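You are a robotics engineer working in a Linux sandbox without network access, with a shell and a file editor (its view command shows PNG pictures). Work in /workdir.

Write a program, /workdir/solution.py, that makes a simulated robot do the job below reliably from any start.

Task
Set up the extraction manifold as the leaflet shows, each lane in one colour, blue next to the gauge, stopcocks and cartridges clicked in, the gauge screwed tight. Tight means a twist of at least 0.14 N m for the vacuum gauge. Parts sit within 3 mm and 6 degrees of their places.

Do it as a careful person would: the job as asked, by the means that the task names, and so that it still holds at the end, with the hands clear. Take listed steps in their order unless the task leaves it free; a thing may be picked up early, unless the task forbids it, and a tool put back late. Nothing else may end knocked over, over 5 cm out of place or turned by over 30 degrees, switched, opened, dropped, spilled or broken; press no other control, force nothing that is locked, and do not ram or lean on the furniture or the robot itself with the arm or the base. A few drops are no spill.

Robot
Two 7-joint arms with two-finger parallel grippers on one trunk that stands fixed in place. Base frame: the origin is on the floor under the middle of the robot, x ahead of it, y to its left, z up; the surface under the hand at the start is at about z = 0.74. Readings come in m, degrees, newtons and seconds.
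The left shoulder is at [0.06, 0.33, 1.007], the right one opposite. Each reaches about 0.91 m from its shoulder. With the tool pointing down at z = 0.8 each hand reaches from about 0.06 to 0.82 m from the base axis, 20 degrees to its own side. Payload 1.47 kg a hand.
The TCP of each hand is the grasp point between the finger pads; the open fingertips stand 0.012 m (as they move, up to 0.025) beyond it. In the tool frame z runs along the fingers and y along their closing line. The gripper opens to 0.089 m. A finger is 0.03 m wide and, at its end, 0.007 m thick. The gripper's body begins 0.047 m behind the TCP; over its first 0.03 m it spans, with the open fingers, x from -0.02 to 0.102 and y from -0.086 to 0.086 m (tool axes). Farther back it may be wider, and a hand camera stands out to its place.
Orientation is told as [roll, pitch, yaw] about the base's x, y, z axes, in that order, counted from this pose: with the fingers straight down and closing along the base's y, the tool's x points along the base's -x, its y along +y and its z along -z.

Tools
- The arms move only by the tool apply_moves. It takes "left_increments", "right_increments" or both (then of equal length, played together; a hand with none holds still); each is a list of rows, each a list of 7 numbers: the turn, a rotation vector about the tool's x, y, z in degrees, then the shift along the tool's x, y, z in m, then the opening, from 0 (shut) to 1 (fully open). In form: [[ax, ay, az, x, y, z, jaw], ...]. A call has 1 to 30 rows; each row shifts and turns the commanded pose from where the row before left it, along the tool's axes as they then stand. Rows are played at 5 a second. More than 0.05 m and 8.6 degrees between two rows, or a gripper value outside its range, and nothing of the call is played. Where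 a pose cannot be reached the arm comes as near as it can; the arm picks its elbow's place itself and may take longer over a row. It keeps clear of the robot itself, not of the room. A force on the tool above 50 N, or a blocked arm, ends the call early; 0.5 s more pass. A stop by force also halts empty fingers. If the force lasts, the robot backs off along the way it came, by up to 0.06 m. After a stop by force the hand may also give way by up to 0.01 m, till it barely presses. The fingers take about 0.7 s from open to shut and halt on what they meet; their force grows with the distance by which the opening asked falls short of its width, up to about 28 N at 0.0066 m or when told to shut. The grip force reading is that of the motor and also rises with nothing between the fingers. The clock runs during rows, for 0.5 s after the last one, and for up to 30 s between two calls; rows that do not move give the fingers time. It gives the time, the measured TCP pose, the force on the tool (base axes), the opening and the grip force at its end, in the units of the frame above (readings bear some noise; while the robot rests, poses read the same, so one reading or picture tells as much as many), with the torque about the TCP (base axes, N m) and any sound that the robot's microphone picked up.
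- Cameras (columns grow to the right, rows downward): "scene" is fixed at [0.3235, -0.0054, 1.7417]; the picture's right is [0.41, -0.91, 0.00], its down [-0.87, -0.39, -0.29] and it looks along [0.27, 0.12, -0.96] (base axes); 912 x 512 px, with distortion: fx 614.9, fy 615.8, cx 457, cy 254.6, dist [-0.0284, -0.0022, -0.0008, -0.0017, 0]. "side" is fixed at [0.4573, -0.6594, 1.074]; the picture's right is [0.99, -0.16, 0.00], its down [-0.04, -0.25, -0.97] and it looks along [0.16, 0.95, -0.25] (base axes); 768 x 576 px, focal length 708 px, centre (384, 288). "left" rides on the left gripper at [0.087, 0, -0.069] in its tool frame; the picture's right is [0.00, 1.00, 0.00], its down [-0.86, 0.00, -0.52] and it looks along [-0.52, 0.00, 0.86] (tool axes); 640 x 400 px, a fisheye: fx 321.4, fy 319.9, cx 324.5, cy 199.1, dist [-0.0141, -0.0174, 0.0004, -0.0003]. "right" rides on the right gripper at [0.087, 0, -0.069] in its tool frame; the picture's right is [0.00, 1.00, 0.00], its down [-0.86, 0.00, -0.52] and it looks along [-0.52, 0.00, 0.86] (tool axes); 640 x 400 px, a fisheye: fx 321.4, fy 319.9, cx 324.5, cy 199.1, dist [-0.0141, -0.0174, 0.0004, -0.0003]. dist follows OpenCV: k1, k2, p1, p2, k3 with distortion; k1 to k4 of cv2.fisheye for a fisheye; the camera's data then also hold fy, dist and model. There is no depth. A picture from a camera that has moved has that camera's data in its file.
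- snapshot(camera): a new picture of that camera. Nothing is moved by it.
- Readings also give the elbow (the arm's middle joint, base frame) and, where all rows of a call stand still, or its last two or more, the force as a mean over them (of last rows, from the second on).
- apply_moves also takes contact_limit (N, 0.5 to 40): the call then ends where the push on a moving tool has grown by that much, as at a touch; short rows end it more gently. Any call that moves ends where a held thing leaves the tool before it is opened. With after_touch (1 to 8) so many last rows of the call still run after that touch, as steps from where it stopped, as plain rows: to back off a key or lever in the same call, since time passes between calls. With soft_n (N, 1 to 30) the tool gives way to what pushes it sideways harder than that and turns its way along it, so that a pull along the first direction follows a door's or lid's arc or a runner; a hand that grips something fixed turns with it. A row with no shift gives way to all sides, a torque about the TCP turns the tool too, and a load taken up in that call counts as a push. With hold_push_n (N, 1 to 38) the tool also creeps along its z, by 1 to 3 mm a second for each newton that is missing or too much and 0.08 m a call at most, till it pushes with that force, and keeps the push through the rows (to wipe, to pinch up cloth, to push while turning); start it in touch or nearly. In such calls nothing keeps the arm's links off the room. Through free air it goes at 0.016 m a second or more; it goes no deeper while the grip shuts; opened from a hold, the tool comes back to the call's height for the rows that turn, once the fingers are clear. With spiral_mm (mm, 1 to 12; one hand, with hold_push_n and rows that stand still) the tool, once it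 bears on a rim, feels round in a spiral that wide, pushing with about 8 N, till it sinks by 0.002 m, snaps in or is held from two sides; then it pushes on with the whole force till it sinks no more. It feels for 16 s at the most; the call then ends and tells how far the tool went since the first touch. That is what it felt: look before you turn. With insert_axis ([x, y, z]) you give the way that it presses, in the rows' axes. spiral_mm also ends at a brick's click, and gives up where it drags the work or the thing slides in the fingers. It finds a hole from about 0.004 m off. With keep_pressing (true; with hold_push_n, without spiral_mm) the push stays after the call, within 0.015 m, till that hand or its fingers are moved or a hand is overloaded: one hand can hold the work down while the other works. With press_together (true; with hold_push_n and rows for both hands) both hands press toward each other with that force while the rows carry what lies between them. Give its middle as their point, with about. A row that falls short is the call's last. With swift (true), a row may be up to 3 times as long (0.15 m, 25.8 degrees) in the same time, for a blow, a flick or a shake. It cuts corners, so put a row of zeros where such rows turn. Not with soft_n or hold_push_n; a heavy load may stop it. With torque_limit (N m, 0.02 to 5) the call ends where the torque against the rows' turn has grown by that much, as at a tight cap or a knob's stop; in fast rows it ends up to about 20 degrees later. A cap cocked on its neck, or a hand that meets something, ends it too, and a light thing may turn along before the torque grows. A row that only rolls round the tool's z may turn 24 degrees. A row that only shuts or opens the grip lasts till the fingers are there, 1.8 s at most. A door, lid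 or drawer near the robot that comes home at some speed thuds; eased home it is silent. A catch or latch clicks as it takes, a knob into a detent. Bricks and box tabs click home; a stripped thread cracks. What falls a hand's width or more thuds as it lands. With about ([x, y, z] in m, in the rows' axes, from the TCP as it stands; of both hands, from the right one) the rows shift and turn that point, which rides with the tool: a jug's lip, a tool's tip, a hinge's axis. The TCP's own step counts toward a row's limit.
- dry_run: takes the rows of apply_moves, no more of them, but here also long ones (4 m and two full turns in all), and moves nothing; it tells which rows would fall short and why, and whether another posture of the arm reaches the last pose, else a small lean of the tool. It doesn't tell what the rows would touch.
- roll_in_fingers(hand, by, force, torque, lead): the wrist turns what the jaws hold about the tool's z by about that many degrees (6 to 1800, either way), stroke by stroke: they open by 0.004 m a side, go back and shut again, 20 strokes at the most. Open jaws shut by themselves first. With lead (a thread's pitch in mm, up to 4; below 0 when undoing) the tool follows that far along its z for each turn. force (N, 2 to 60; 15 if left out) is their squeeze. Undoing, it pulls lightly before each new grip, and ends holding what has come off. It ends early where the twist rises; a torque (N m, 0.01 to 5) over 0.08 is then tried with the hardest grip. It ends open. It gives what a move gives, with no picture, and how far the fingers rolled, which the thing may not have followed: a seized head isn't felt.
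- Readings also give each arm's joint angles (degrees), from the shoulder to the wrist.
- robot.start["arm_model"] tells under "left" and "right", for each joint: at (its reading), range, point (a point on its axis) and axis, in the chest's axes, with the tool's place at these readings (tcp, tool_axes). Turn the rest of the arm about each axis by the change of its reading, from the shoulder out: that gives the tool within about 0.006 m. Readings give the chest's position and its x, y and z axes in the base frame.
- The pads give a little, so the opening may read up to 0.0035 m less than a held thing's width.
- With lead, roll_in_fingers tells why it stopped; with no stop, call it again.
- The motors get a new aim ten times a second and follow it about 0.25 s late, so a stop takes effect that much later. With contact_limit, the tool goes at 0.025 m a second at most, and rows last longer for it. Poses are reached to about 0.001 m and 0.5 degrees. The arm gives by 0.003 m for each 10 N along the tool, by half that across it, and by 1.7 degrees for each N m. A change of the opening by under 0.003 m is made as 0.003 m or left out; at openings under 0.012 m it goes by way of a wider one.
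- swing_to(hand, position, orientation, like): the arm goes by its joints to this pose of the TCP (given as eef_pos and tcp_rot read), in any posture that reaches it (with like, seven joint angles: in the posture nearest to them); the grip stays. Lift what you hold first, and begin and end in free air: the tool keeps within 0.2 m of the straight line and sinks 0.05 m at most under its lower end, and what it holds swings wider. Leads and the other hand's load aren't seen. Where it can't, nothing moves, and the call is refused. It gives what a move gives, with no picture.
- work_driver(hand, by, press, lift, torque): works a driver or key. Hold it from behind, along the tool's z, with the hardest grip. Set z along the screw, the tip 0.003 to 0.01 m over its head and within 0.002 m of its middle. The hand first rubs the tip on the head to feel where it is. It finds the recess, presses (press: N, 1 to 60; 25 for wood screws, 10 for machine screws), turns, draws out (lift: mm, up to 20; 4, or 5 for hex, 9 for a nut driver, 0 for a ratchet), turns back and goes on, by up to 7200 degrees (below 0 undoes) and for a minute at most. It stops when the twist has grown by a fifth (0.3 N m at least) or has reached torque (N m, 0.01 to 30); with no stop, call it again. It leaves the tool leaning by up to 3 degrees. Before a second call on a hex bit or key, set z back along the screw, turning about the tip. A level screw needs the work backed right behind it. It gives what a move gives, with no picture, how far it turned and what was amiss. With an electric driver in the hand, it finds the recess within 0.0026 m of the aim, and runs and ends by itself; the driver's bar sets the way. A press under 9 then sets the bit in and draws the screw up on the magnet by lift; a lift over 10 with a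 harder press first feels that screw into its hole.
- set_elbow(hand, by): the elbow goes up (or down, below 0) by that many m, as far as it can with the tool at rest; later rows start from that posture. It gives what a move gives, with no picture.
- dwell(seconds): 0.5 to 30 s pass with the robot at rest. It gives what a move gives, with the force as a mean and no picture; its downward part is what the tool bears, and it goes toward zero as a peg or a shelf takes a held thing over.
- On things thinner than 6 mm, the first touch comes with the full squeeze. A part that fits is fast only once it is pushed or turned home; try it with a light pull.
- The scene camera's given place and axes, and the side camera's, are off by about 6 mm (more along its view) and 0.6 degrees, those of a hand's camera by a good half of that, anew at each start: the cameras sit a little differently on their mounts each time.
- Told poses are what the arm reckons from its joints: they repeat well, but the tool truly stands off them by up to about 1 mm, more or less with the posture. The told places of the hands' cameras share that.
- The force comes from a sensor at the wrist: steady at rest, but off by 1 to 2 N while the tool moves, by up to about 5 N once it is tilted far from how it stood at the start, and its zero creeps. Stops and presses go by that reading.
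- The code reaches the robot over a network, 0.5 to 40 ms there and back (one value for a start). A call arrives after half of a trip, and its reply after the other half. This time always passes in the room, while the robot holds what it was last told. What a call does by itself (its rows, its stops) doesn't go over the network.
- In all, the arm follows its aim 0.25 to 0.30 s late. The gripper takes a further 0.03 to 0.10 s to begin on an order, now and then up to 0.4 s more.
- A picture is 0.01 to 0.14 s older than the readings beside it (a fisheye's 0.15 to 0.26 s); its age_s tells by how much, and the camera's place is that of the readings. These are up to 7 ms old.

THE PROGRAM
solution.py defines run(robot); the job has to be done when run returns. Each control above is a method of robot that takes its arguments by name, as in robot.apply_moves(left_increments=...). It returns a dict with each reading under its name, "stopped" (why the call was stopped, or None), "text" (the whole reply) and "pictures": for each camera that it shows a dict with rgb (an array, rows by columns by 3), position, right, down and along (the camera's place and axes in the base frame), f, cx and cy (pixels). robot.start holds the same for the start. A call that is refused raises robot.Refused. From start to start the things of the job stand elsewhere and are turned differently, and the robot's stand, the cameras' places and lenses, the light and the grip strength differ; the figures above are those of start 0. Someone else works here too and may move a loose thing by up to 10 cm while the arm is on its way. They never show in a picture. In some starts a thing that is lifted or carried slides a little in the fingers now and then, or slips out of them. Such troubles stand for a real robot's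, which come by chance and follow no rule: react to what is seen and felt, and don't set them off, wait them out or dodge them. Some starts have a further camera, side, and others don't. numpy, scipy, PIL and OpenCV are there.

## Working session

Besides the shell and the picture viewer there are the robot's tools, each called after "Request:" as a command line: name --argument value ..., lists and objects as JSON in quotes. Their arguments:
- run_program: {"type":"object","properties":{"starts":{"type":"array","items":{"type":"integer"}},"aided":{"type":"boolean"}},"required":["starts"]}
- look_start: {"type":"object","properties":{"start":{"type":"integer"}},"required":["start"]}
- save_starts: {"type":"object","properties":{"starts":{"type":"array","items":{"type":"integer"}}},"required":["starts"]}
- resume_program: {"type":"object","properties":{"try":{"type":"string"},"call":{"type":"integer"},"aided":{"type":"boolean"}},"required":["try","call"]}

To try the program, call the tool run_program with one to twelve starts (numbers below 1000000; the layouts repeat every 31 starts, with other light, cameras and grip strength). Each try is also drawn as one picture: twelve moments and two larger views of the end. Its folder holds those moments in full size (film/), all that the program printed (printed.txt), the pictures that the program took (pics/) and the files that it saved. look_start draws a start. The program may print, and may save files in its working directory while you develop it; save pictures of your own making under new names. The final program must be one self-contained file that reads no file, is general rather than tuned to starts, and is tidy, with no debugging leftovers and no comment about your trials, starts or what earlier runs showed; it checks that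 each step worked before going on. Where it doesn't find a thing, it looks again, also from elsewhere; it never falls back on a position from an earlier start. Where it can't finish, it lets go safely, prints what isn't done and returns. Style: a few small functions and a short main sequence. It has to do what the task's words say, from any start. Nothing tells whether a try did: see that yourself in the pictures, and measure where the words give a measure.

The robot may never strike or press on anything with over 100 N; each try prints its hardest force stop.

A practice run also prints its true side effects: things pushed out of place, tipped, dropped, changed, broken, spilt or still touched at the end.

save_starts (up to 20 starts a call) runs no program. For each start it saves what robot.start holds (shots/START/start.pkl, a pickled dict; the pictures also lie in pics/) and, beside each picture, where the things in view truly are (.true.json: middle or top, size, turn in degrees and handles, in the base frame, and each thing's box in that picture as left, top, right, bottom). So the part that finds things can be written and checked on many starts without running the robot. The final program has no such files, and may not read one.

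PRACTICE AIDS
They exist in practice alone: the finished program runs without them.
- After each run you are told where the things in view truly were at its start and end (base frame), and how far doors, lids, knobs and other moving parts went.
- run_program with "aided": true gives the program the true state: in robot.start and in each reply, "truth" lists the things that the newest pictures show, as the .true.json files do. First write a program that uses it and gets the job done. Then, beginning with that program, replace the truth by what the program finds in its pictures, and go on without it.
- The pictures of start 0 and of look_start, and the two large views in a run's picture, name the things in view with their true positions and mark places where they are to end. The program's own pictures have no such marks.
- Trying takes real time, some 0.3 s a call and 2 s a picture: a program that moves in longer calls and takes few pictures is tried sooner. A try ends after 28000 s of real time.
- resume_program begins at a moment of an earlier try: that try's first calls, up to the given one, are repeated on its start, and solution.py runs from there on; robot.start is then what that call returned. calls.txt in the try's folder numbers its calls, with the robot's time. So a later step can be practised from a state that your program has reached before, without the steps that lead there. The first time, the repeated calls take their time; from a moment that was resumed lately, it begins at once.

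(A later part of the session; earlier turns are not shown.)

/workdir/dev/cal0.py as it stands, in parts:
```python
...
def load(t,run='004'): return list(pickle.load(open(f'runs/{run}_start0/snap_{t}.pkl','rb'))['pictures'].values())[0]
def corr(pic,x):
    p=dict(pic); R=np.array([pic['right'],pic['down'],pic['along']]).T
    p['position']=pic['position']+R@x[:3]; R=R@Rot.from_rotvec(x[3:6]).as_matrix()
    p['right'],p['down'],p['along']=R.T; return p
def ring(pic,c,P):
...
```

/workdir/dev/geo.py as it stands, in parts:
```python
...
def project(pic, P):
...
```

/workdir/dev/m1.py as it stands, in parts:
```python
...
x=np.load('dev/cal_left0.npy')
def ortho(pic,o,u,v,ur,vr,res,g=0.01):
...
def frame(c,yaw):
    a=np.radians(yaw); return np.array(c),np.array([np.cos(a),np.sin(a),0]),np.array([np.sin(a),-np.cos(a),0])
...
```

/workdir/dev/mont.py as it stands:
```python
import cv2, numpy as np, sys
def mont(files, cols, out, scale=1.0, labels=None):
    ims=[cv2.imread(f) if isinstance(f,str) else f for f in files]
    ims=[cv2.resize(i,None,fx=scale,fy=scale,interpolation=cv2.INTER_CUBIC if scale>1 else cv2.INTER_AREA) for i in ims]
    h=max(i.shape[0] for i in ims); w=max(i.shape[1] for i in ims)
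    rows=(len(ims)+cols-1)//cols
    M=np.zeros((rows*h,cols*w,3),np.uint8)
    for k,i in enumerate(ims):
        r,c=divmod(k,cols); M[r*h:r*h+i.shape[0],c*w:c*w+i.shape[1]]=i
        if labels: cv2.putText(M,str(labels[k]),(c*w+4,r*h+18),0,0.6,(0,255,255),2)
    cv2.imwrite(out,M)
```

View /workdir/view/a.png

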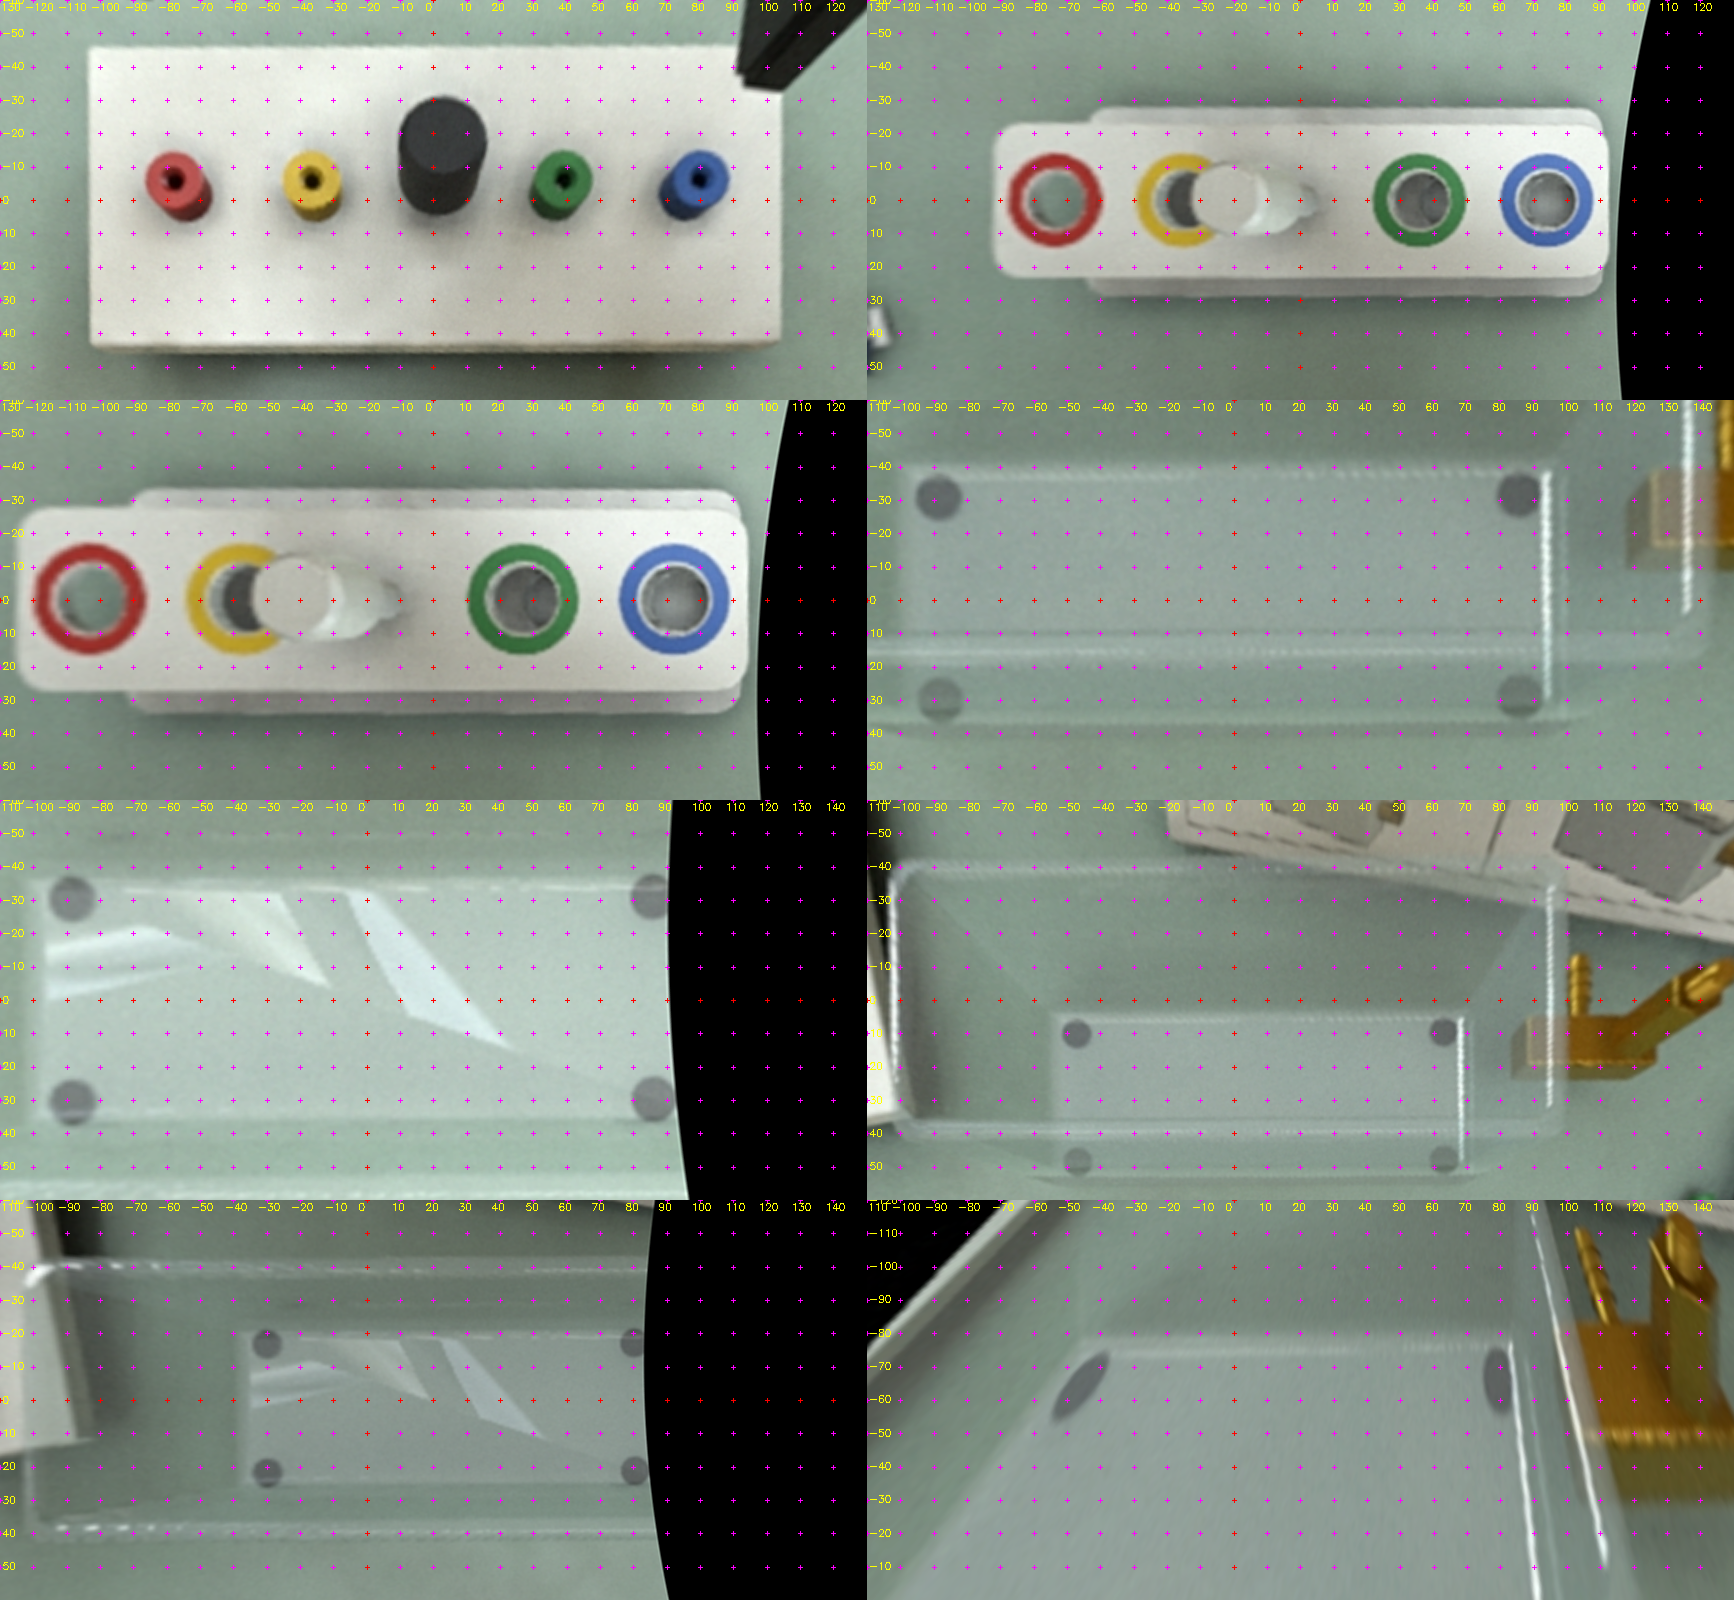

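```bash
cd /workdir; cat > dev/base1.py <<'E'
import numpy as np, cv2, pickle, time
from scipy.spatial.transform import Rotation as Rot
R0 = np.diag([-1.0, 1.0, -1.0]); UP=np.array([0,0,1.0])
def rpy(r, p, y): return Rot.from_euler('xyz', [r, p, y], degrees=True).as_matrix() @ R0
def unit(v): v=np.asarray(v,float); return v/np.linalg.norm(v)
def heading(a): return np.array([np.cos(np.radians(a)),np.sin(np.radians(a)),0])
def turn(w): return Rot.from_rotvec(w,degrees=True).as_matrix()
def wrap(a): return (a+180)%360-180
def tool(yaw,pitch=0): return rpy(0,0,yaw)@turn([0,pitch,0])
def tip(w): return np.interp(w,[0,.013,.027,.044,.067,.089],[.0247,.0254,.0256,.024,.020,.0128])
class Arm:
    def __init__(s, robot, name):
        s.robot, s.name = robot, name; s.last = robot.start
        if name+'_eef_pos' not in s.last: s.last=robot.dwell(seconds=0.5)
        s.gap = s.get('grip_width'); s.aim=(s.p,s.R); s.sign=-1 if name=='right' else 1
    def get(s,k): return s.last[s.name+'_'+k]
    @property
    def p(s): return np.array(s.get('eef_pos'))
    @property
    def R(s): return rpy(*s.get('tcp_rot'))
    def say(s,tag):
        print(tag,s.name[0],'p',s.get('eef_pos'),'r',s.get('tcp_rot'),'F',s.get('ft_force'),'T',s.get('torque'),'w',s.get('grip_width'),'t',s.last['clock'],[l for l in s.last['text'].split('\n') if not l.startswith(('left','right','chest','clock'))])
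    def play(s, rows, **kw):
        for i in range(0,len(rows),30):
            p,R=s.aim
            chunk=[[float(x) for x in r]+[float(min(1,s.gap/0.089))] for r in rows[i:i+30]]
            s.last = s.robot.apply_moves(**{s.name+'_increments': chunk}, **kw)
            for r in chunk: p=p+R@r[3:6]; R=R@turn(r[:3])
            s.aim=(p,R)
            if s.last['stopped'] or 'hold_push_n' in kw: s.aim=(s.p,s.R)
            if s.last['stopped']: return False
        return True
    def line(s,p0,Ra,p,R,step,extra=0):
        rel=Ra.T@R; z=rel[:,2]; ax=np.cross([0,0,1],z); n=np.linalg.norm(ax)
        sw=ax/n*np.degrees(np.arctan2(n,z[2])) if n>1e-9 else np.zeros(3)
        tw=Rot.from_matrix(turn(-sw)@rel).as_rotvec(degrees=True)[2]
        if extra:
            q7=s.get('joint angles')[6]-s.sign*tw
            if abs(q7)>180: tw-=np.sign(tw)*360
        N=max(1,int(np.ceil(max(np.linalg.norm(p-p0)/step,np.hypot(tw,np.linalg.norm(sw))/8))))
        rows=[]; Rc=Ra
        for i in range(1,N+1):
            Rn=Ra@turn(sw*i/N)@turn([0,0,tw*i/N])
            rows.append([*Rot.from_matrix(Rc.T@Rn).as_rotvec(degrees=True),*(Rc.T@(p-p0)/N)]); Rc=Rn
        return rows
    def move(s,p,R=None,step=0.04,still=1,**kw):
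        p=np.asarray(p,float); R=s.aim[1] if R is None else R
        ok=s.play(s.line(*s.aim,p,R,step,1)+[[0]*6]*still,**kw)
        if ok and np.linalg.norm(s.p-p)>0.003: print('SHORT',s.name,(s.p-p).round(4),s.get('joint angles'))
        return ok
    def shift(s,d,**kw): return s.move(s.aim[0]+d,**kw)
    def over(s,p,R,z):
        s.move([*s.aim[0][:2],max(z,s.aim[0][2])],still=0); s.move([p[0],p[1],max(z,p[2])],R,still=0); s.move(p)
    def grip(s,gap):
        s.gap=gap; s.play([[0]*6]*3); return s.get('grip_width')
    def snap(s, tag, cam=None):
        r = s.robot.snapshot(camera=cam or s.name); r['p']=s.p; r['R']=s.R; r['w']=s.get('grip_width')
        pickle.dump(r, open(f'snap_{tag}.pkl','wb'))
        return r
def truth(robot,*names):
    r=robot.snapshot(camera='scene'); T={t['name']:t for t in r['truth']}
    for n in names:
        t=T.get(n); print('TRUE',n,t and (t['centre'],t['yaw'],t['tilt']))
    return T
E
cat > dev/e3.py <<'E'
def run(robot):
    L, R = Arm(robot,'left'), Arm(robot,'right')
    R.move([0.35,-0.35,1.0],tool(-90))
    rack=np.array([0.4403,0.1916,0]); tank=np.array([0.683,0.221,0])-0.0245*heading(-73)
    # rack: yaw 113.6 -> -73 (turn +173.4)
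    L.grip(0.035); L.over(rack+UP*0.86,tool(23.6),0.95); L.move(rack+UP*(0.799+0.0255)); print('knob',L.grip(0)); L.snap('a')
    L.shift(UP*0.02); L.play([[0]*6]*3); L.say('rack lifted')
    L.over(tank+UP*0.94,tool(197),0.94); L.snap('b'); truth(robot,'tube rack')
    L.move(tank+UP*0.85,contact_limit=4); L.say('in1')
    L.move(tank+UP*0.82,contact_limit=4); L.say('in2'); L.grip(0.035); L.shift(UP*0.08); truth(robot,'tube rack','manifold tank')
    # tank by near wall
    L.grip(0.03); g=tank+0.040*heading(197)+0.01*heading(-73)
    L.over(g+UP*0.88,tool(107),0.9); L.snap('c'); L.move(g+UP*0.832,contact_limit=4); L.say('wall'); print('wall',L.grip(0)); L.say('gripped')
    L.shift(UP*0.008); L.play([[0]*6]*3); L.say('tank lifted'); truth(robot,'tube rack','manifold tank')
    tank=np.array([0.46,0.12,0]); g=tank+0.040*heading(-135)+0.01*heading(-45)
    L.move(g+UP*0.840,tool(135),step=0.02); L.say('moved'); L.move(g+UP*0.832,step=0.004); L.say('down'); L.grip(0.03); L.shift(UP*0.08)
    truth(robot,'tube rack','manifold tank'); L.grip(0.089)
    for k,(p,y) in enumerate([(tank+UP*0.93,135),(tank+UP*0.93,45),(tank+UP*0.93+0.12*heading(-45),45),(tank+UP*0.90+0.13*heading(-45),135),(tank+UP*0.90+0.13*heading(-45),225)]):
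        L.move(p,tool(y)); L.snap('t%d'%k)
    L.move([0.35,0.45,1.0],tool(135))
    R.grip(0.089)
    for k,(p,y) in enumerate([(tank+UP*0.90,-45),(tank+UP*0.90,-135),(tank+UP*0.90,-225),(tank+UP*0.90,-300)]):
        R.move(p,tool(y)); R.snap('u%d'%k)
E
cat dev/base1.py dev/e3.py > solution.py
```

```text
(no output)
```

Request:
run_program --starts '[0]' --aided true

```text
start 0: the program ran to its end; ended at 79 s after 56 calls; force stops 0; side effects: none; picture: runs/005_start0/film.png
truly, at the start (base frame, m): manifold tank middle [0.683, 0.221, 0.795], turned -73.0 degrees; tube rack middle [0.44, 0.191, 0.778], turned 114.0 degrees; manifold lid middle [0.688, 0.467, 0.768], turned 28.0 degrees; red collection tube middle [0.685, -0.082, 0.78], turned 90.0 degrees; yellow collection tube middle [0.593, -0.083, 0.78], turned 90.0 degrees; green collection tube middle [0.731, -0.082, 0.78], turned 90.0 degrees; blue collection tube middle [0.639, -0.083, 0.78], turned 90.0 degrees; red stopcock middle [0.635, -0.003, 0.77], turned -90.0 degrees; red cartridge middle [0.639, -0.043, 0.781], turned 90.0 degrees; yellow stopcock middle [0.727, -0.002, 0.77], turned -90.0 degrees; yellow cartridge middle [0.581, -0.154, 0.748], turned 67.0 degrees; green stopcock middle [0.676, 0.032, 0.745], turned 114.0 degrees; green cartridge middle [0.593, -0.043, 0.781], turned 90.0 degrees; blue stopcock middle [0.553, 0.049, 0.745], turned 129.0 degrees; blue cartridge middle [0.64, -0.158, 0.748], turned -104.0 degrees; vacuum gauge middle [0.543, -0.044, 0.78], turned -90.0 degrees
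truly, at the end (base frame, m): manifold tank middle [0.476, 0.104, 0.795], turned -45.0 degrees; tube rack middle [0.459, 0.121, 0.788], turned -45.0 degrees; manifold lid middle [0.688, 0.467, 0.768], turned 28.0 degrees; red collection tube middle [0.685, -0.082, 0.78], turned 90.0 degrees; yellow collection tube middle [0.593, -0.083, 0.78], turned 90.0 degrees; green collection tube middle [0.731, -0.082, 0.78], turned 90.0 degrees; blue collection tube middle [0.639, -0.083, 0.78], turned 90.0 degrees; red stopcock middle [0.635, -0.003, 0.77], turned -90.0 degrees; red cartridge middle [0.639, -0.043, 0.781], turned 90.0 degrees; yellow stopcock middle [0.727, -0.002, 0.77], turned -90.0 degrees; yellow cartridge middle [0.581, -0.154, 0.748], turned 67.0 degrees; green stopcock middle [0.676, 0.032, 0.745], turned 114.0 degrees; green cartridge middle [0.593, -0.043, 0.781], turned 90.0 degrees; blue stopcock middle [0.548, 0.038, 0.745], turned 179.0 degrees; blue cartridge middle [0.64, -0.158, 0.748], turned -104.0 degrees; vacuum gauge middle [0.543, -0.044, 0.78], turned -90.0 degrees
knob 0.018
rack lifted l p [0.441, 0.1916, 0.8444] r [0.1, 0.0, 23.6] F [-0.2, -0.5, -1.5] T [0.07, -0.03, 0.0] w 0.018 t 12.3 []
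TRUE tube rack ([0.677, 0.244, 0.893], -73.0, 0)
in1 l p [0.6767, 0.244, 0.8495] r [-0.1, 0.1, -163.2] F [0.0, -0.4, -1.1] T [0.05, 0.02, 0.02] w 0.018 t 23.7 []
in2 l p [0.6769, 0.2442, 0.8348] r [-0.1, 0.1, -163.1] F [0.4, -0.3, 0.2] T [0.03, -0.01, 0.03] w 0.018 t 25.2 ["stopped in row 1 (left hand): the force on the tool changed by as much as was asked; the commanded pose now lies on the row's line, as far along as the tool got"]
TRUE tube rack ([0.677, 0.244, 0.788], -73.0, 0)
TRUE manifold tank ([0.683, 0.221, 0.795], -73.0, 0)
wall l p [0.6398, 0.223, 0.8325] r [0.0, -0.1, 107.2] F [0.0, -0.2, -0.2] T [0.03, 0.0, 0.0] w 0.0299 t 36.2 []
wall 0.0068
gripped l p [0.6412, 0.2238, 0.8327] r [-0.1, 0.0, 107.2] F [3.3, 0.1, -0.1] T [0.03, -0.05, 0.03] w 0.0068 t 37.7 []
SHORT left [-0.002   0.0005 -0.0071] [18.5, 31.4, -9.6, 97.0, 6.4, 52.4, -66.6]
tank lifted l p [0.6385, 0.2236, 0.8329] r [0.3, -0.1, 107.1] F [3.1, -0.2, -9.6] T [-0.02, -0.1, -0.03] w 0.0068 t 39.8 []
TRUE tube rack ([0.674, 0.244, 0.788], -73.0, 0)
TRUE manifold tank ([0.679, 0.221, 0.796], -73.0, 0)
SHORT left [-0.0006  0.0028 -0.004 ] [39.2, 7.7, -6.5, 131.3, 1.1, 41.3, -13.2]
moved l p [0.4382, 0.0874, 0.836] r [-0.1, -0.3, 134.8] F [3.7, 1.7, -8.5] T [0.14, -0.02, -0.07] w 0.0068 t 43.1 []
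SHORT left [-0.0007  0.0027  0.004 ] [39.1, 7.9, -6.4, 131.0, 1.2, 41.6, -13.3]
down l p [0.4381, 0.0873, 0.836] r [0.0, -0.4, 134.8] F [-4.2, 7.1, 7.1] T [-0.17, -0.2, -0.14] w 0.0068 t 44.4 []
TRUE tube rack ([0.459, 0.121, 0.788], -45.0, 0)
TRUE manifold tank ([0.476, 0.104, 0.795], -45.0, 0)
```

```bash
cd /workdir; cat > dev/m2.py <<'E'
from m1 import *
C=['blue','green','yellow','red']; S=[0.074,0.0355,-0.0355,-0.074]
def calib(tags,run,c0,yaw,z):
    obs=[]; o,u,v=frame((*c0,z),yaw)
    for i,c in enumerate(C):
        for t in tags:
            pic=load(t,run); r=ring(pic,c,o+S[i]*u)
            if r and r[2]<0.00025: obs.append((pic,i,project(pic,r[0])))
    def f(x):
        o,u,v=frame(x[6:9],x[9])
        return np.r_[np.concatenate([project(corr(p,x),o+S[i]*u)-uv for p,i,uv in obs]),x[:3]/0.003*0.3,x[3:6]/0.006*0.3,(x[8]-z)/0.0005*0.3]
    r=least_squares(f,np.r_[np.zeros(6),o,yaw],x_scale=1e-3)
    print(len(obs),np.round(r.x[:3]*1000,2),np.round(np.degrees(r.x[3:6]),2),r.x[6:].round(4),np.std(r.fun))
    return r.x
if __name__=='__main__':
    xr=calib(['u0','u1','u2','u3'],'005',(0.459,0.121),-45,0.790); np.save('dev/cal_right0.npy',xr[:6])
    xl=calib(['t0','t1','t2','t3','t4'],'005',(0.459,0.121),-45,0.790)
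    o,u,v=frame((xl[6],xl[7],0.74),xl[9]); ims=[]
    L=lambda t: corr(load(t,'005'),xl)
    ims.append(ortho(L('t1'),o+0.095*Z,u,v,(-0.11,0.15),(-0.06,0.06),0.0003))
    ims.append(ortho(L('t1'),o,u,v,(-0.11,0.15),(-0.06,0.06),0.0003))
    ims.append(ortho(L('t2'),o,u,-Z,(0.03,0.16),(-0.12,-0.03),0.00015,0.005))
    ims.append(ortho(L('t3'),o+0.111*Z,u,v,(0.06,0.19),(-0.045,0.045),0.00015,0.005))
    ims.append(cv2.resize(load('t3','005')['rgb'][...,::-1],None,fx=1.35,fy=1.35))
    ims.append(cv2.resize(load('b','005')['rgb'][...,::-1],None,fx=1.35,fy=1.35))
    A=np.vstack([np.hstack(ims[:2])[:,:1728],np.hstack(ims[2:4])[:,:1728],np.hstack(ims[4:])]); cv2.imwrite('view/a.png',A)
E
python3 dev/m2.py
```

```text
14 [ 1.68  0.76 -8.67] [-0.04 -0.49 -0.29] [  0.4611   0.1213   0.7899 -44.8411] 0.5116995301764434
12 [-0.7   3.09  3.02] [-0.44 -0.24 -0.06] [  0.4586   0.1211   0.79   -45.3152] 0.5284283026907836
```

View /workdir/view/a.png

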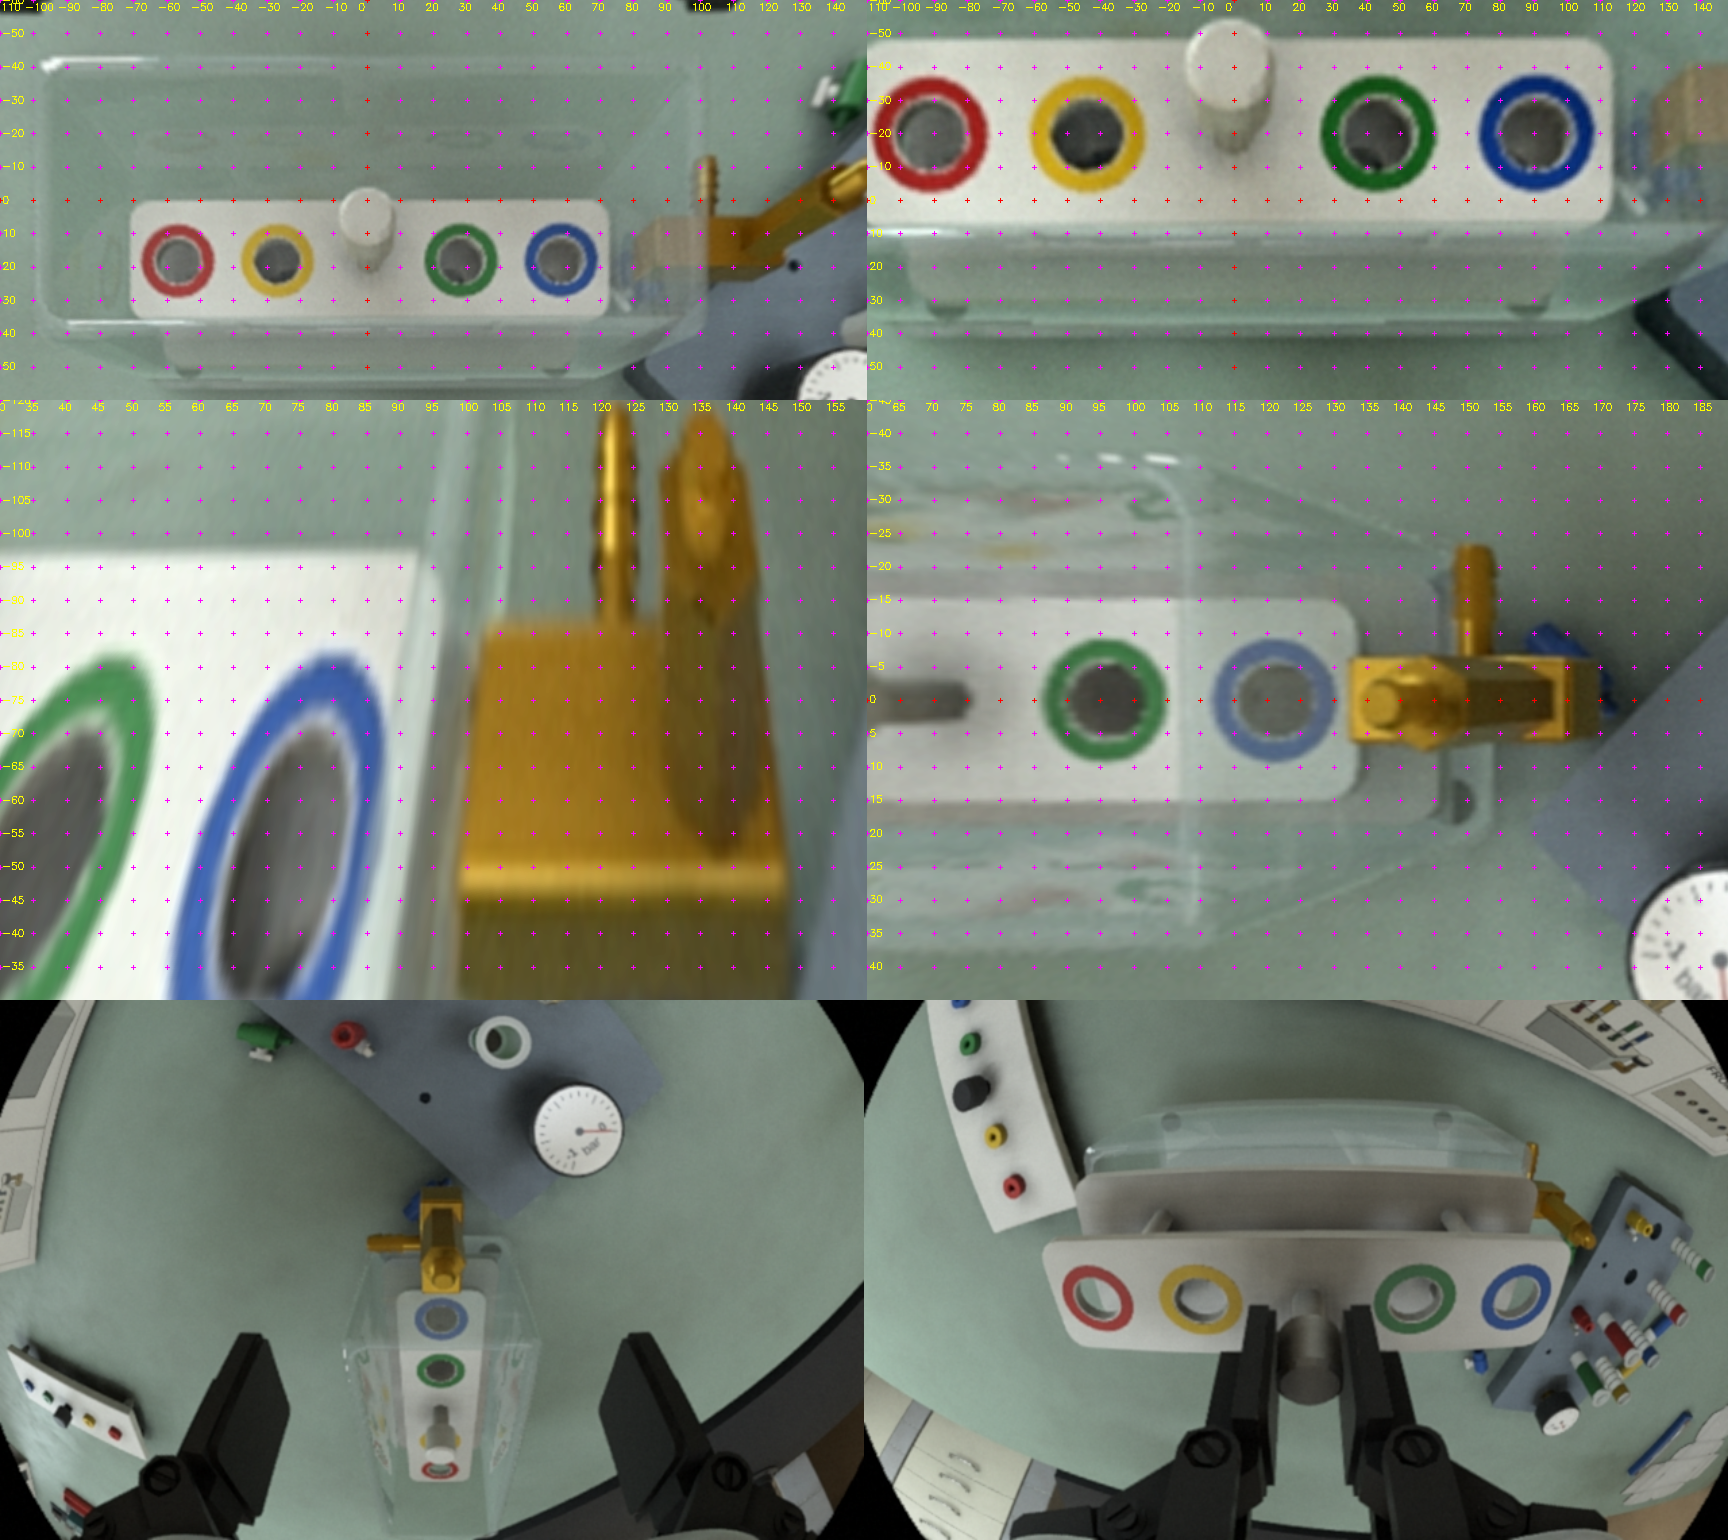

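```bash
cd /workdir; cat > dev/m3.py <<'E'
from m2 import *
for side,tags in (('right',['u0','u1','u2','u3']),('left',['t0','t1','t2','t3','t4'])):
  x=np.load(f'dev/cal_{side}0.npy')
  for xx in (np.zeros(6),x):
    o,u,v=frame((0.459,0.121,0.790),-45)
    for t in tags:
        pic=corr(load(t,'005'),xx); d=pickle.load(open(f'runs/005_start0/snap_{t}.pkl','rb'))
        out=[]
        for i,c in enumerate(C):
            r=ring(pic,c,o+S[i]*u)
            out.append('(%5.1f %5.1f r%.1f e%.2f)'%((r[0]-o-S[i]*u)@u*1000,(r[0]-o)@v*1000,r[1]*1000,r[2]*1000) if r else '-')
        print(t,*out, (d['R'].T@(load(t,'005')['position']-d['p'])).round(4) if not xx.any() else '')
E
python3 dev/m3.py
```

```text
u0 ( -2.3  -1.0 r12.8 e0.11) ( -0.3  -1.0 r11.5 e1.55) (  2.7  -1.3 r13.4 e0.06) (  4.3  -1.4 r13.1 e0.07) [ 0.0863  0.0006 -0.0681]
u1 ( -0.9  -2.1 r13.0 e0.10) (  0.5  -2.3 r12.6 e0.17) (  3.6  -2.4 r13.3 e0.08) (  5.2  -2.5 r13.0 e0.09) [ 0.088   0.0005 -0.0678]
u2 ( -1.9  -1.6 r13.1 e0.08) ( -0.4  -1.7 r12.7 e0.11) (  2.1  -1.7 r11.7 e2.10) (  4.2  -1.7 r13.0 e0.10) [ 0.0871 -0.0011 -0.068 ]
u3 ( -2.1  -1.8 r13.1 e0.08) ( -0.6  -1.6 r12.8 e0.11) (  2.4  -1.6 r13.5 e0.08) (  4.0  -1.5 r13.1 e0.07) [ 0.0859 -0.0007 -0.0679]
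u0 (  0.9  -0.8 r13.4 e0.12) (  1.3  -0.8 r12.0 e1.63) (  1.2  -1.1 r14.0 e0.07) (  1.2  -1.2 r13.7 e0.07) 
u1 (  1.7  -2.3 r13.5 e0.10) (  1.7  -2.3 r13.2 e0.17) (  1.8  -2.1 r14.0 e0.09) (  1.5  -2.0 r13.7 e0.10) 
u2 (  1.0  -1.8 r13.7 e0.08) (  0.9  -1.8 r13.2 e0.12) (  0.4  -1.9 r12.2 e2.20) (  0.8  -1.9 r13.6 e0.12) 
u3 (  1.2  -2.3 r13.8 e0.10) (  1.0  -2.0 r13.4 e0.11) (  1.1  -1.6 r14.0 e0.09) (  1.3  -1.4 r13.6 e0.09) 
t0 (  5.3   2.2 r13.5 e0.08) (  5.6   2.0 r13.0 e0.10) (  5.8   1.6 r12.1 e2.32) (  6.6   1.4 r13.6 e0.11) [ 0.0863  0.0002 -0.0695]
t1 ( -2.4   6.1 r13.6 e0.08) ( -2.2   6.0 r13.2 e0.09) ( -1.6   5.7 r14.0 e0.08) ( -1.3   5.6 r13.7 e0.09) [ 0.0868  0.0004 -0.0691]
t2 ( -3.9   5.4 r13.5 e0.29) ( -3.6   5.3 r13.2 e0.10) ( -3.7   5.7 r12.0 e2.69) ( -3.0   5.2 r13.7 e0.09) [ 0.0871  0.0004 -0.0694]
t3 (  4.2   3.0 r11.6 e0.92) (  4.7   2.6 r12.9 e0.16) (  5.9  -8.5 r4.8 e1.72) (  5.8   2.2 r11.8 e2.05) [ 0.0863  0.0008 -0.0694]
t4 ( -0.1  -4.7 r11.9 e1.78) (  0.6  -5.0 r13.1 e0.10) (  0.9  -6.2 r11.8 e2.56) (  1.8  -5.8 r13.6 e0.09) [ 0.086  -0.0005 -0.0696]
t0 ( -0.2   0.6 r13.5 e0.07) (  0.2   0.3 r12.9 e0.10) (  0.2  -0.1 r12.1 e2.33) (  0.8  -0.4 r13.6 e0.10) 
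t1 ( -0.8   0.7 r13.5 e0.09) ( -0.5   0.6 r13.2 e0.09) (  0.1   0.2 r14.0 e0.08) (  0.3  -0.0 r13.7 e0.08) 
t2 ( -2.2  -0.2 r13.5 e0.30) ( -2.0  -0.3 r13.2 e0.11) ( -2.3  -0.1 r12.1 e2.71) ( -1.9  -0.7 r13.8 e0.10) 
t3 ( -1.4   1.2 r11.6 e0.93) ( -1.2   0.7 r13.0 e0.13) ( -0.9 -10.5 r4.8 e1.75) ( -1.8   0.3 r12.0 e2.07) 
t4 ( -1.8   0.5 r11.9 e1.78) ( -0.9   0.1 r13.0 e0.10) ( -0.3  -1.4 r11.8 e2.54) (  0.9  -1.0 r13.5 e0.10) 
```

```bash
cd /workdir; python3 - <<'E'
import sys; sys.path.insert(0,'dev')
from base1 import *
for s in range(0,31,3):
    d=pickle.load(open(f'shots/{s}/start.pkl','rb')); out=[]
    for a in ('left','right'):
        pic=d['pictures'][a]; R=rpy(*d[a+'_tcp_rot']); C=np.array([pic['right'],pic['down'],pic['along']]).T
        m=d['arm_model'][a]; tcp=np.array(d['chest axes']).T@m['tcp']+d['chest position']
        out+= [(R.T@(pic['position']-d[a+'_eef_pos'])*1000).round(1), (R.T@C)[:,2].round(4), ((tcp-d[a+'_eef_pos'])*1000).round(1)]
    print(s,*out)
E
```

```text
0 [ 87.1   0.4 -69.7] [-5.190e-01 -6.000e-04  8.548e-01] [ 0.1  0.1 -0.2] [ 85.8   0.7 -67.8] [-0.5185 -0.0015  0.855 ] [-0.   0.2 -0.1]
3 [ 87.1  -0.8 -69.6] [-5.181e-01 -6.000e-04  8.553e-01] [-0.  -0.2  0. ] [ 86.9   1.1 -67.6] [-5.185e-01 -8.000e-04  8.550e-01] [ 0.  -0.2  0. ]
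6 [ 86.7   0.6 -69.4] [-5.170e-01  3.000e-04  8.559e-01] [-0.  -0.1 -0. ] [ 85.9  -0.9 -67.6] [-5.167e-01 -4.000e-04  8.562e-01] [-0.2 -0.1 -0. ]
9 [ 86.2   0.  -69.8] [-5.163e-01 -7.000e-04  8.564e-01] [-0.1 -0.1  0.1] [ 87.4  -0.8 -68. ] [-0.5168 -0.0011  0.8562] [ 0.1 -0.2  0. ]
12 [ 86.3  -0.2 -69.4] [-5.169e-01  1.000e-04  8.561e-01] [-0.  -0.  -0.1] [ 87.4  -0.2 -68.1] [-5.171e-01  1.000e-04  8.560e-01] [ 0.2  0.1 -0. ]
15 [ 87.   -0.7 -69.7] [-5.171e-01 -3.000e-04  8.559e-01] [-0.2 -0.3  0. ] [ 87.1   1.1 -68.1] [-5.175e-01 -6.000e-04  8.557e-01] [-0.3  0.2  0. ]
18 [ 86.5   0.5 -69.8] [-5.175e-01 -2.000e-04  8.557e-01] [ 0.1 -0.3  0.3] [ 86.2  -0.6 -67.6] [-5.177e-01 -5.000e-04  8.555e-01] [-0.  -0.1  0.1]
21 [ 85.9   0.  -69.5] [-0.5168 -0.      0.8561] [ 0.   0.1 -0.3] [ 87.7  -0.2 -67.9] [-5.174e-01  1.000e-04  8.557e-01] [-0.1  0.2 -0.1]
24 [ 87.3  -0.3 -69.6] [-5.173e-01 -2.000e-04  8.558e-01] [-0.1 -0.   0.2] [ 86.    0.5 -68.1] [-0.5166  0.0018  0.8563] [ 0.1 -0.1  0. ]
27 [ 87.2   0.3 -69.5] [-0.5173 -0.0015  0.8558] [ 0.2  0.1 -0.2] [ 85.6   0.3 -67.7] [-0.5172 -0.0016  0.8559] [-0.   0.  -0.1]
30 [ 86.9   0.5 -69.6] [-0.5165  0.001   0.8563] [-0.3 -0.2  0.1] [ 86.   -0.4 -68. ] [-0.5172  0.0011  0.8559] [-0.  -0.   0.1]
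```

```bash
cd /workdir; cat > dev/m3.py <<'E'
import cal0, m2
from m2 import *
CAM=np.array([[0,1,0],[-0.8557,0,-0.5175],[-0.5175,0,0.8557]]).T
def load2(t,run,useaxes=False):
    d=pickle.load(open(f'runs/{run}_start0/snap_{t}.pkl','rb')); pic=dict(list(d['pictures'].values())[0])
    pic['position']=d['p']+d['R']@[0.087,0,-0.069]
    if not useaxes: pic['right'],pic['down'],pic['along']=(d['R']@CAM).T
    return pic
if __name__=='__main__':
  for ua in (True,False):
    m2.load=lambda t,r: load2(t,r,ua)
    xr=calib(['u0','u1','u2','u3'],'005',(0.459,0.121),-45,0.790); np.save('dev/cal_right0.npy',xr[:6])
    xl=calib(['t0','t1','t2','t3','t4'],'005',(0.459,0.121),-45,0.790)
E
python3 dev/m3.py
cat > dev/e4.py <<'E'
def run(robot):
    L, R = Arm(robot,'left'), Arm(robot,'right')
    tank=np.array([0.4595,0.1212,0]); u=heading(-45)
    R.move(tank+UP*0.93,tool(-180),still=3)
    tubes={'blue':(0.639,-0.083,0.074,0),'yellow':(0.593,-0.083,-0.0355,0.0015),'red':(0.685,-0.0825,-0.074,0.003)}
    for c,(x,y,s,err) in tubes.items():
        R.grip(0.026); R.over(np.array([x,y,0.87]),tool(-180),0.93); R.move([x,y,0.798+0.0255],contact_limit=5); print(c,R.grip(0)); R.say('grip')
        R.shift(UP*0.03,step=0.01); g=tank+s*u+err*heading(45)
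        R.over(g+UP*0.90,tool(-225),0.93); R.play([[0]*6]*2); R.snap('tube_'+c)
        R.move(g+UP*0.825,contact_limit=4); R.say('in')
        if R.p[2]>0.84:
            R.play([[0]*6]*2,hold_push_n=8,spiral_mm=4); R.say('spiral')
            R.move([*R.aim[0][:2],0.825],contact_limit=4); R.say('in')
        R.grip(0.026); R.shift(UP*0.08); truth(robot,c+' collection tube')
    R.grip(0.026); p=np.array([0.731,-0.082,0.798]); Rt=tool(-180,10); print(Rt[:,2])
    if Rt[0,2]<0: Rt=tool(-180,-10)
    R.over(p-0.0255*Rt[:,2]+UP*0.05,Rt,0.93); R.move(p-0.0255*Rt[:,2],contact_limit=5); print(R.grip(0)); R.shift(UP*0.03,step=0.01)
    Rt=turn([0,0,-45])@Rt; g=tank+0.0355*u-0.0255*Rt[:,2]
    R.over(g+UP*0.88,Rt,0.93); R.move(g+UP*0.80,contact_limit=4); R.say('in'); R.grip(0.026); R.shift(UP*0.08); truth(robot,'green collection tube')
    R.over(np.array([0.35,-0.3,0.95]),tool(-180),0.95)
    lid=np.array([0.6878,0.4676,0])
    L.grip(0.035); L.over(lid+UP*0.86,tool(118),0.95); L.move(lid+UP*(0.781+0.0255),contact_limit=5); print('knob',L.grip(0))
    L.shift(UP*0.02); L.play([[0]*6]*3); L.say('lid lifted')
    L.over(tank+UP*0.92,tool(45),0.93); L.play([[0]*6]*2); L.snap('lid'); L.snap('lids','side'); truth(robot,'manifold lid')
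    L.move(tank+UP*0.86,contact_limit=5); L.say('in'); L.grip(0.035); L.shift(UP*0.05); truth(robot,'manifold lid','manifold tank'); L.over(np.array([0.35,0.45,1.0]),tool(135),0.95)
    R.grip(0.06); p=np.array([0.543,-0.044,0]); R.over(p+UP*0.86,tool(-180),0.95); R.move(p+UP*0.805,contact_limit=5); print('gauge',R.grip(0)); R.shift(UP*0.03,step=0.01)
    g=tank+0.137*u; R.over(g+UP*0.91,tool(-225),0.93); R.play([[0]*6]*2); R.snap('gauge'); R.snap('gauges','side')
    R.move(g+UP*0.87,contact_limit=4); R.say('on'); truth(robot,'vacuum gauge')
E
cat dev/base1.py dev/e4.py > solution.py
```

```text
14 [ 0.95 -0.12 -7.52] [-0.18 -0.32 -0.19] [  0.4601   0.121    0.7899 -44.9226] 0.3419096000168119
12 [-0.89  3.81  2.82] [-0.39 -0.17 -0.21] [  0.4591   0.121    0.79   -45.1392] 0.4890183266884463
14 [ 1.    0.05 -7.56] [-0.08 -0.32 -0.21] [  0.4597   0.121    0.7899 -44.9045] 0.36243916127477915
12 [-0.96  3.38  2.97] [-0.41 -0.15 -0.23] [  0.4587   0.1209   0.79   -45.0972] 0.5026168423240504
```

Request:
resume_program --try "005_start0" --call 56 --aided true

```text
start 0: the program ran to its end; ended at 266 s after 107 calls; force stops 0; side effects: spe gauge is still touched; picture: runs/006_start0/film.png
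truly, at the start (base frame, m): manifold tank middle [0.683, 0.221, 0.795], turned -73.0 degrees; tube rack middle [0.44, 0.191, 0.778], turned 114.0 degrees; manifold lid middle [0.688, 0.467, 0.768], turned 28.0 degrees; red collection tube middle [0.685, -0.082, 0.78], turned 90.0 degrees; yellow collection tube middle [0.593, -0.083, 0.78], turned 90.0 degrees; green collection tube middle [0.731, -0.082, 0.78], turned 90.0 degrees; blue collection tube middle [0.639, -0.083, 0.78], turned 90.0 degrees; red stopcock middle [0.635, -0.003, 0.77], turned -90.0 degrees; red cartridge middle [0.639, -0.043, 0.781], turned 90.0 degrees; yellow stopcock middle [0.727, -0.002, 0.77], turned -90.0 degrees; yellow cartridge middle [0.581, -0.154, 0.748], turned 67.0 degrees; green stopcock middle [0.676, 0.032, 0.745], turned 114.0 degrees; green cartridge middle [0.593, -0.043, 0.781], turned 90.0 degrees; blue stopcock middle [0.553, 0.049, 0.745], turned 129.0 degrees; blue cartridge middle [0.64, -0.158, 0.748], turned -104.0 degrees; vacuum gauge middle [0.543, -0.044, 0.78], turned -90.0 degrees
truly, at the end (base frame, m): manifold tank middle [0.476, 0.104, 0.795], turned -45.0 degrees; tube rack middle [0.46, 0.119, 0.788], turned -44.0 degrees; manifold lid middle [0.459, 0.121, 0.848], turned -45.0 degrees; red collection tube middle [0.408, 0.17, 0.788], turned 48.0 degrees; yellow collection tube middle [0.436, 0.144, 0.788], turned 50.0 degrees; green collection tube middle [0.485, 0.096, 0.788], turned 45.0 degrees; blue collection tube middle [0.512, 0.068, 0.788], turned 46.0 degrees; red stopcock middle [0.635, -0.003, 0.77], turned -90.0 degrees; red cartridge middle [0.639, -0.043, 0.781], turned 90.0 degrees; yellow stopcock middle [0.727, -0.002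, 0.77], turned -90.0 degrees; yellow cartridge middle [0.581, -0.154, 0.748], turned 67.0 degrees; green stopcock middle [0.676, 0.032, 0.745], turned 114.0 degrees; green cartridge middle [0.593, -0.043, 0.781], turned 90.0 degrees; blue stopcock middle [0.548, 0.038, 0.745], turned 179.0 degrees; blue cartridge middle [0.64, -0.158, 0.748], turned -104.0 degrees; vacuum gauge middle [0.555, 0.024, 0.861], turned -134.0 degrees
.8] T [-0.08, 0.02, -0.02] w 0.0158 t 144.4 ["stopped in row 2 (right hand): the force on the tool changed by as much as was asked; the commanded pose now lies on the row's line, as far along as the tool got"]
TRUE yellow collection tube ([0.435, 0.147, 0.788], 49.0, 0)
red 0.0158
grip r p [0.6851, -0.0823, 0.823] r [0.1, 0.0, -180.0] F [0.2, 0.2, 0.4] T [-0.02, 0.03, -0.01] w 0.0158 t 157.8 []
in r p [0.4092, 0.1753, 0.8632] r [0.1, 0.0, 135.0] F [-0.1, 0.0, 0.1] T [0.0, 0.0, -0.02] w 0.0158 t 167.3 ["stopped in row 2 (right hand): the force on the tool changed by as much as was asked; the commanded pose now lies on the row's line, as far along as the tool got"]
spiral r p [0.4076, 0.1696, 0.8302] r [-1.3, -0.4, 135.6] F [0.2, 6.6, 7.9] T [0.2, 0.04, 0.01] w 0.0158 t 186.4 ['the right tool went since the first touch: [-0.0018, -0.0058, -0.0008]']
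in r p [0.4077, 0.1697, 0.8304] r [-1.4, -0.4, 135.6] F [0.1, 0.1, 1.3] T [-0.02, 0.06, -0.01] w 0.0158 t 187.4 ["stopped in row 2 (right hand): the force on the tool changed by as much as was asked; the commanded pose now lies on the row's line, as far along as the tool got"]
TRUE red collection tube ([0.408, 0.17, 0.788], 48.0, 0)
[ 1.73648178e-01  2.12657685e-17 -9.84807753e-01]
0.0158
in r p [0.4819, 0.0993, 0.8301] r [-0.1, 9.9, 135.0] F [0.1, 0.2, 0.9] T [-0.02, -0.01, -0.01] w 0.0158 t 211.0 ["stopped in row 3 (right hand): the force on the tool changed by as much as was asked; the commanded pose now lies on the row's line, as far along as the tool got"]
TRUE green collection tube ([0.485, 0.096, 0.788], 45.0, 0)
knob 0.022
lid lifted l p [0.6865, 0.468, 0.8259] r [-0.1, -0.1, 118.2] F [-0.1, -0.3, -2.5] T [0.06, -0.03, -0.02] w 0.022 t 231.4 []
TRUE manifold lid ([0.458, 0.121, 0.882], -45.0, 0)
in l p [0.4592, 0.1212, 0.8866] r [-0.1, 0.1, 45.0] F [0.6, -1.1, -2.4] T [-0.05, -0.08, -0.02] w 0.022 t 239.5 ["stopped in row 2 (left hand): the force on the tool changed by as much as was asked; the commanded pose now lies on the row's line, as far along as the tool got"]
TRUE manifold lid ([0.459, 0.121, 0.848], -45.0, 0)
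TRUE manifold tank ([0.476, 0.104, 0.795], -45.0, 0)
gauge 0.0421
on r p [0.5549, 0.0248, 0.8852] r [0.0, -0.5, 134.9] F [0.0, 1.0, 1.0] T [-0.02, 0.04, 0.0] w 0.0421 t 266.5 ["stopped in row 2 (right hand): the force on the tool changed by as much as was asked; the commanded pose now lies on the row's line, as far along as the tool got"]
TRUE vacuum gauge ([0.555, 0.024, 0.861], -134.0, 0)
```

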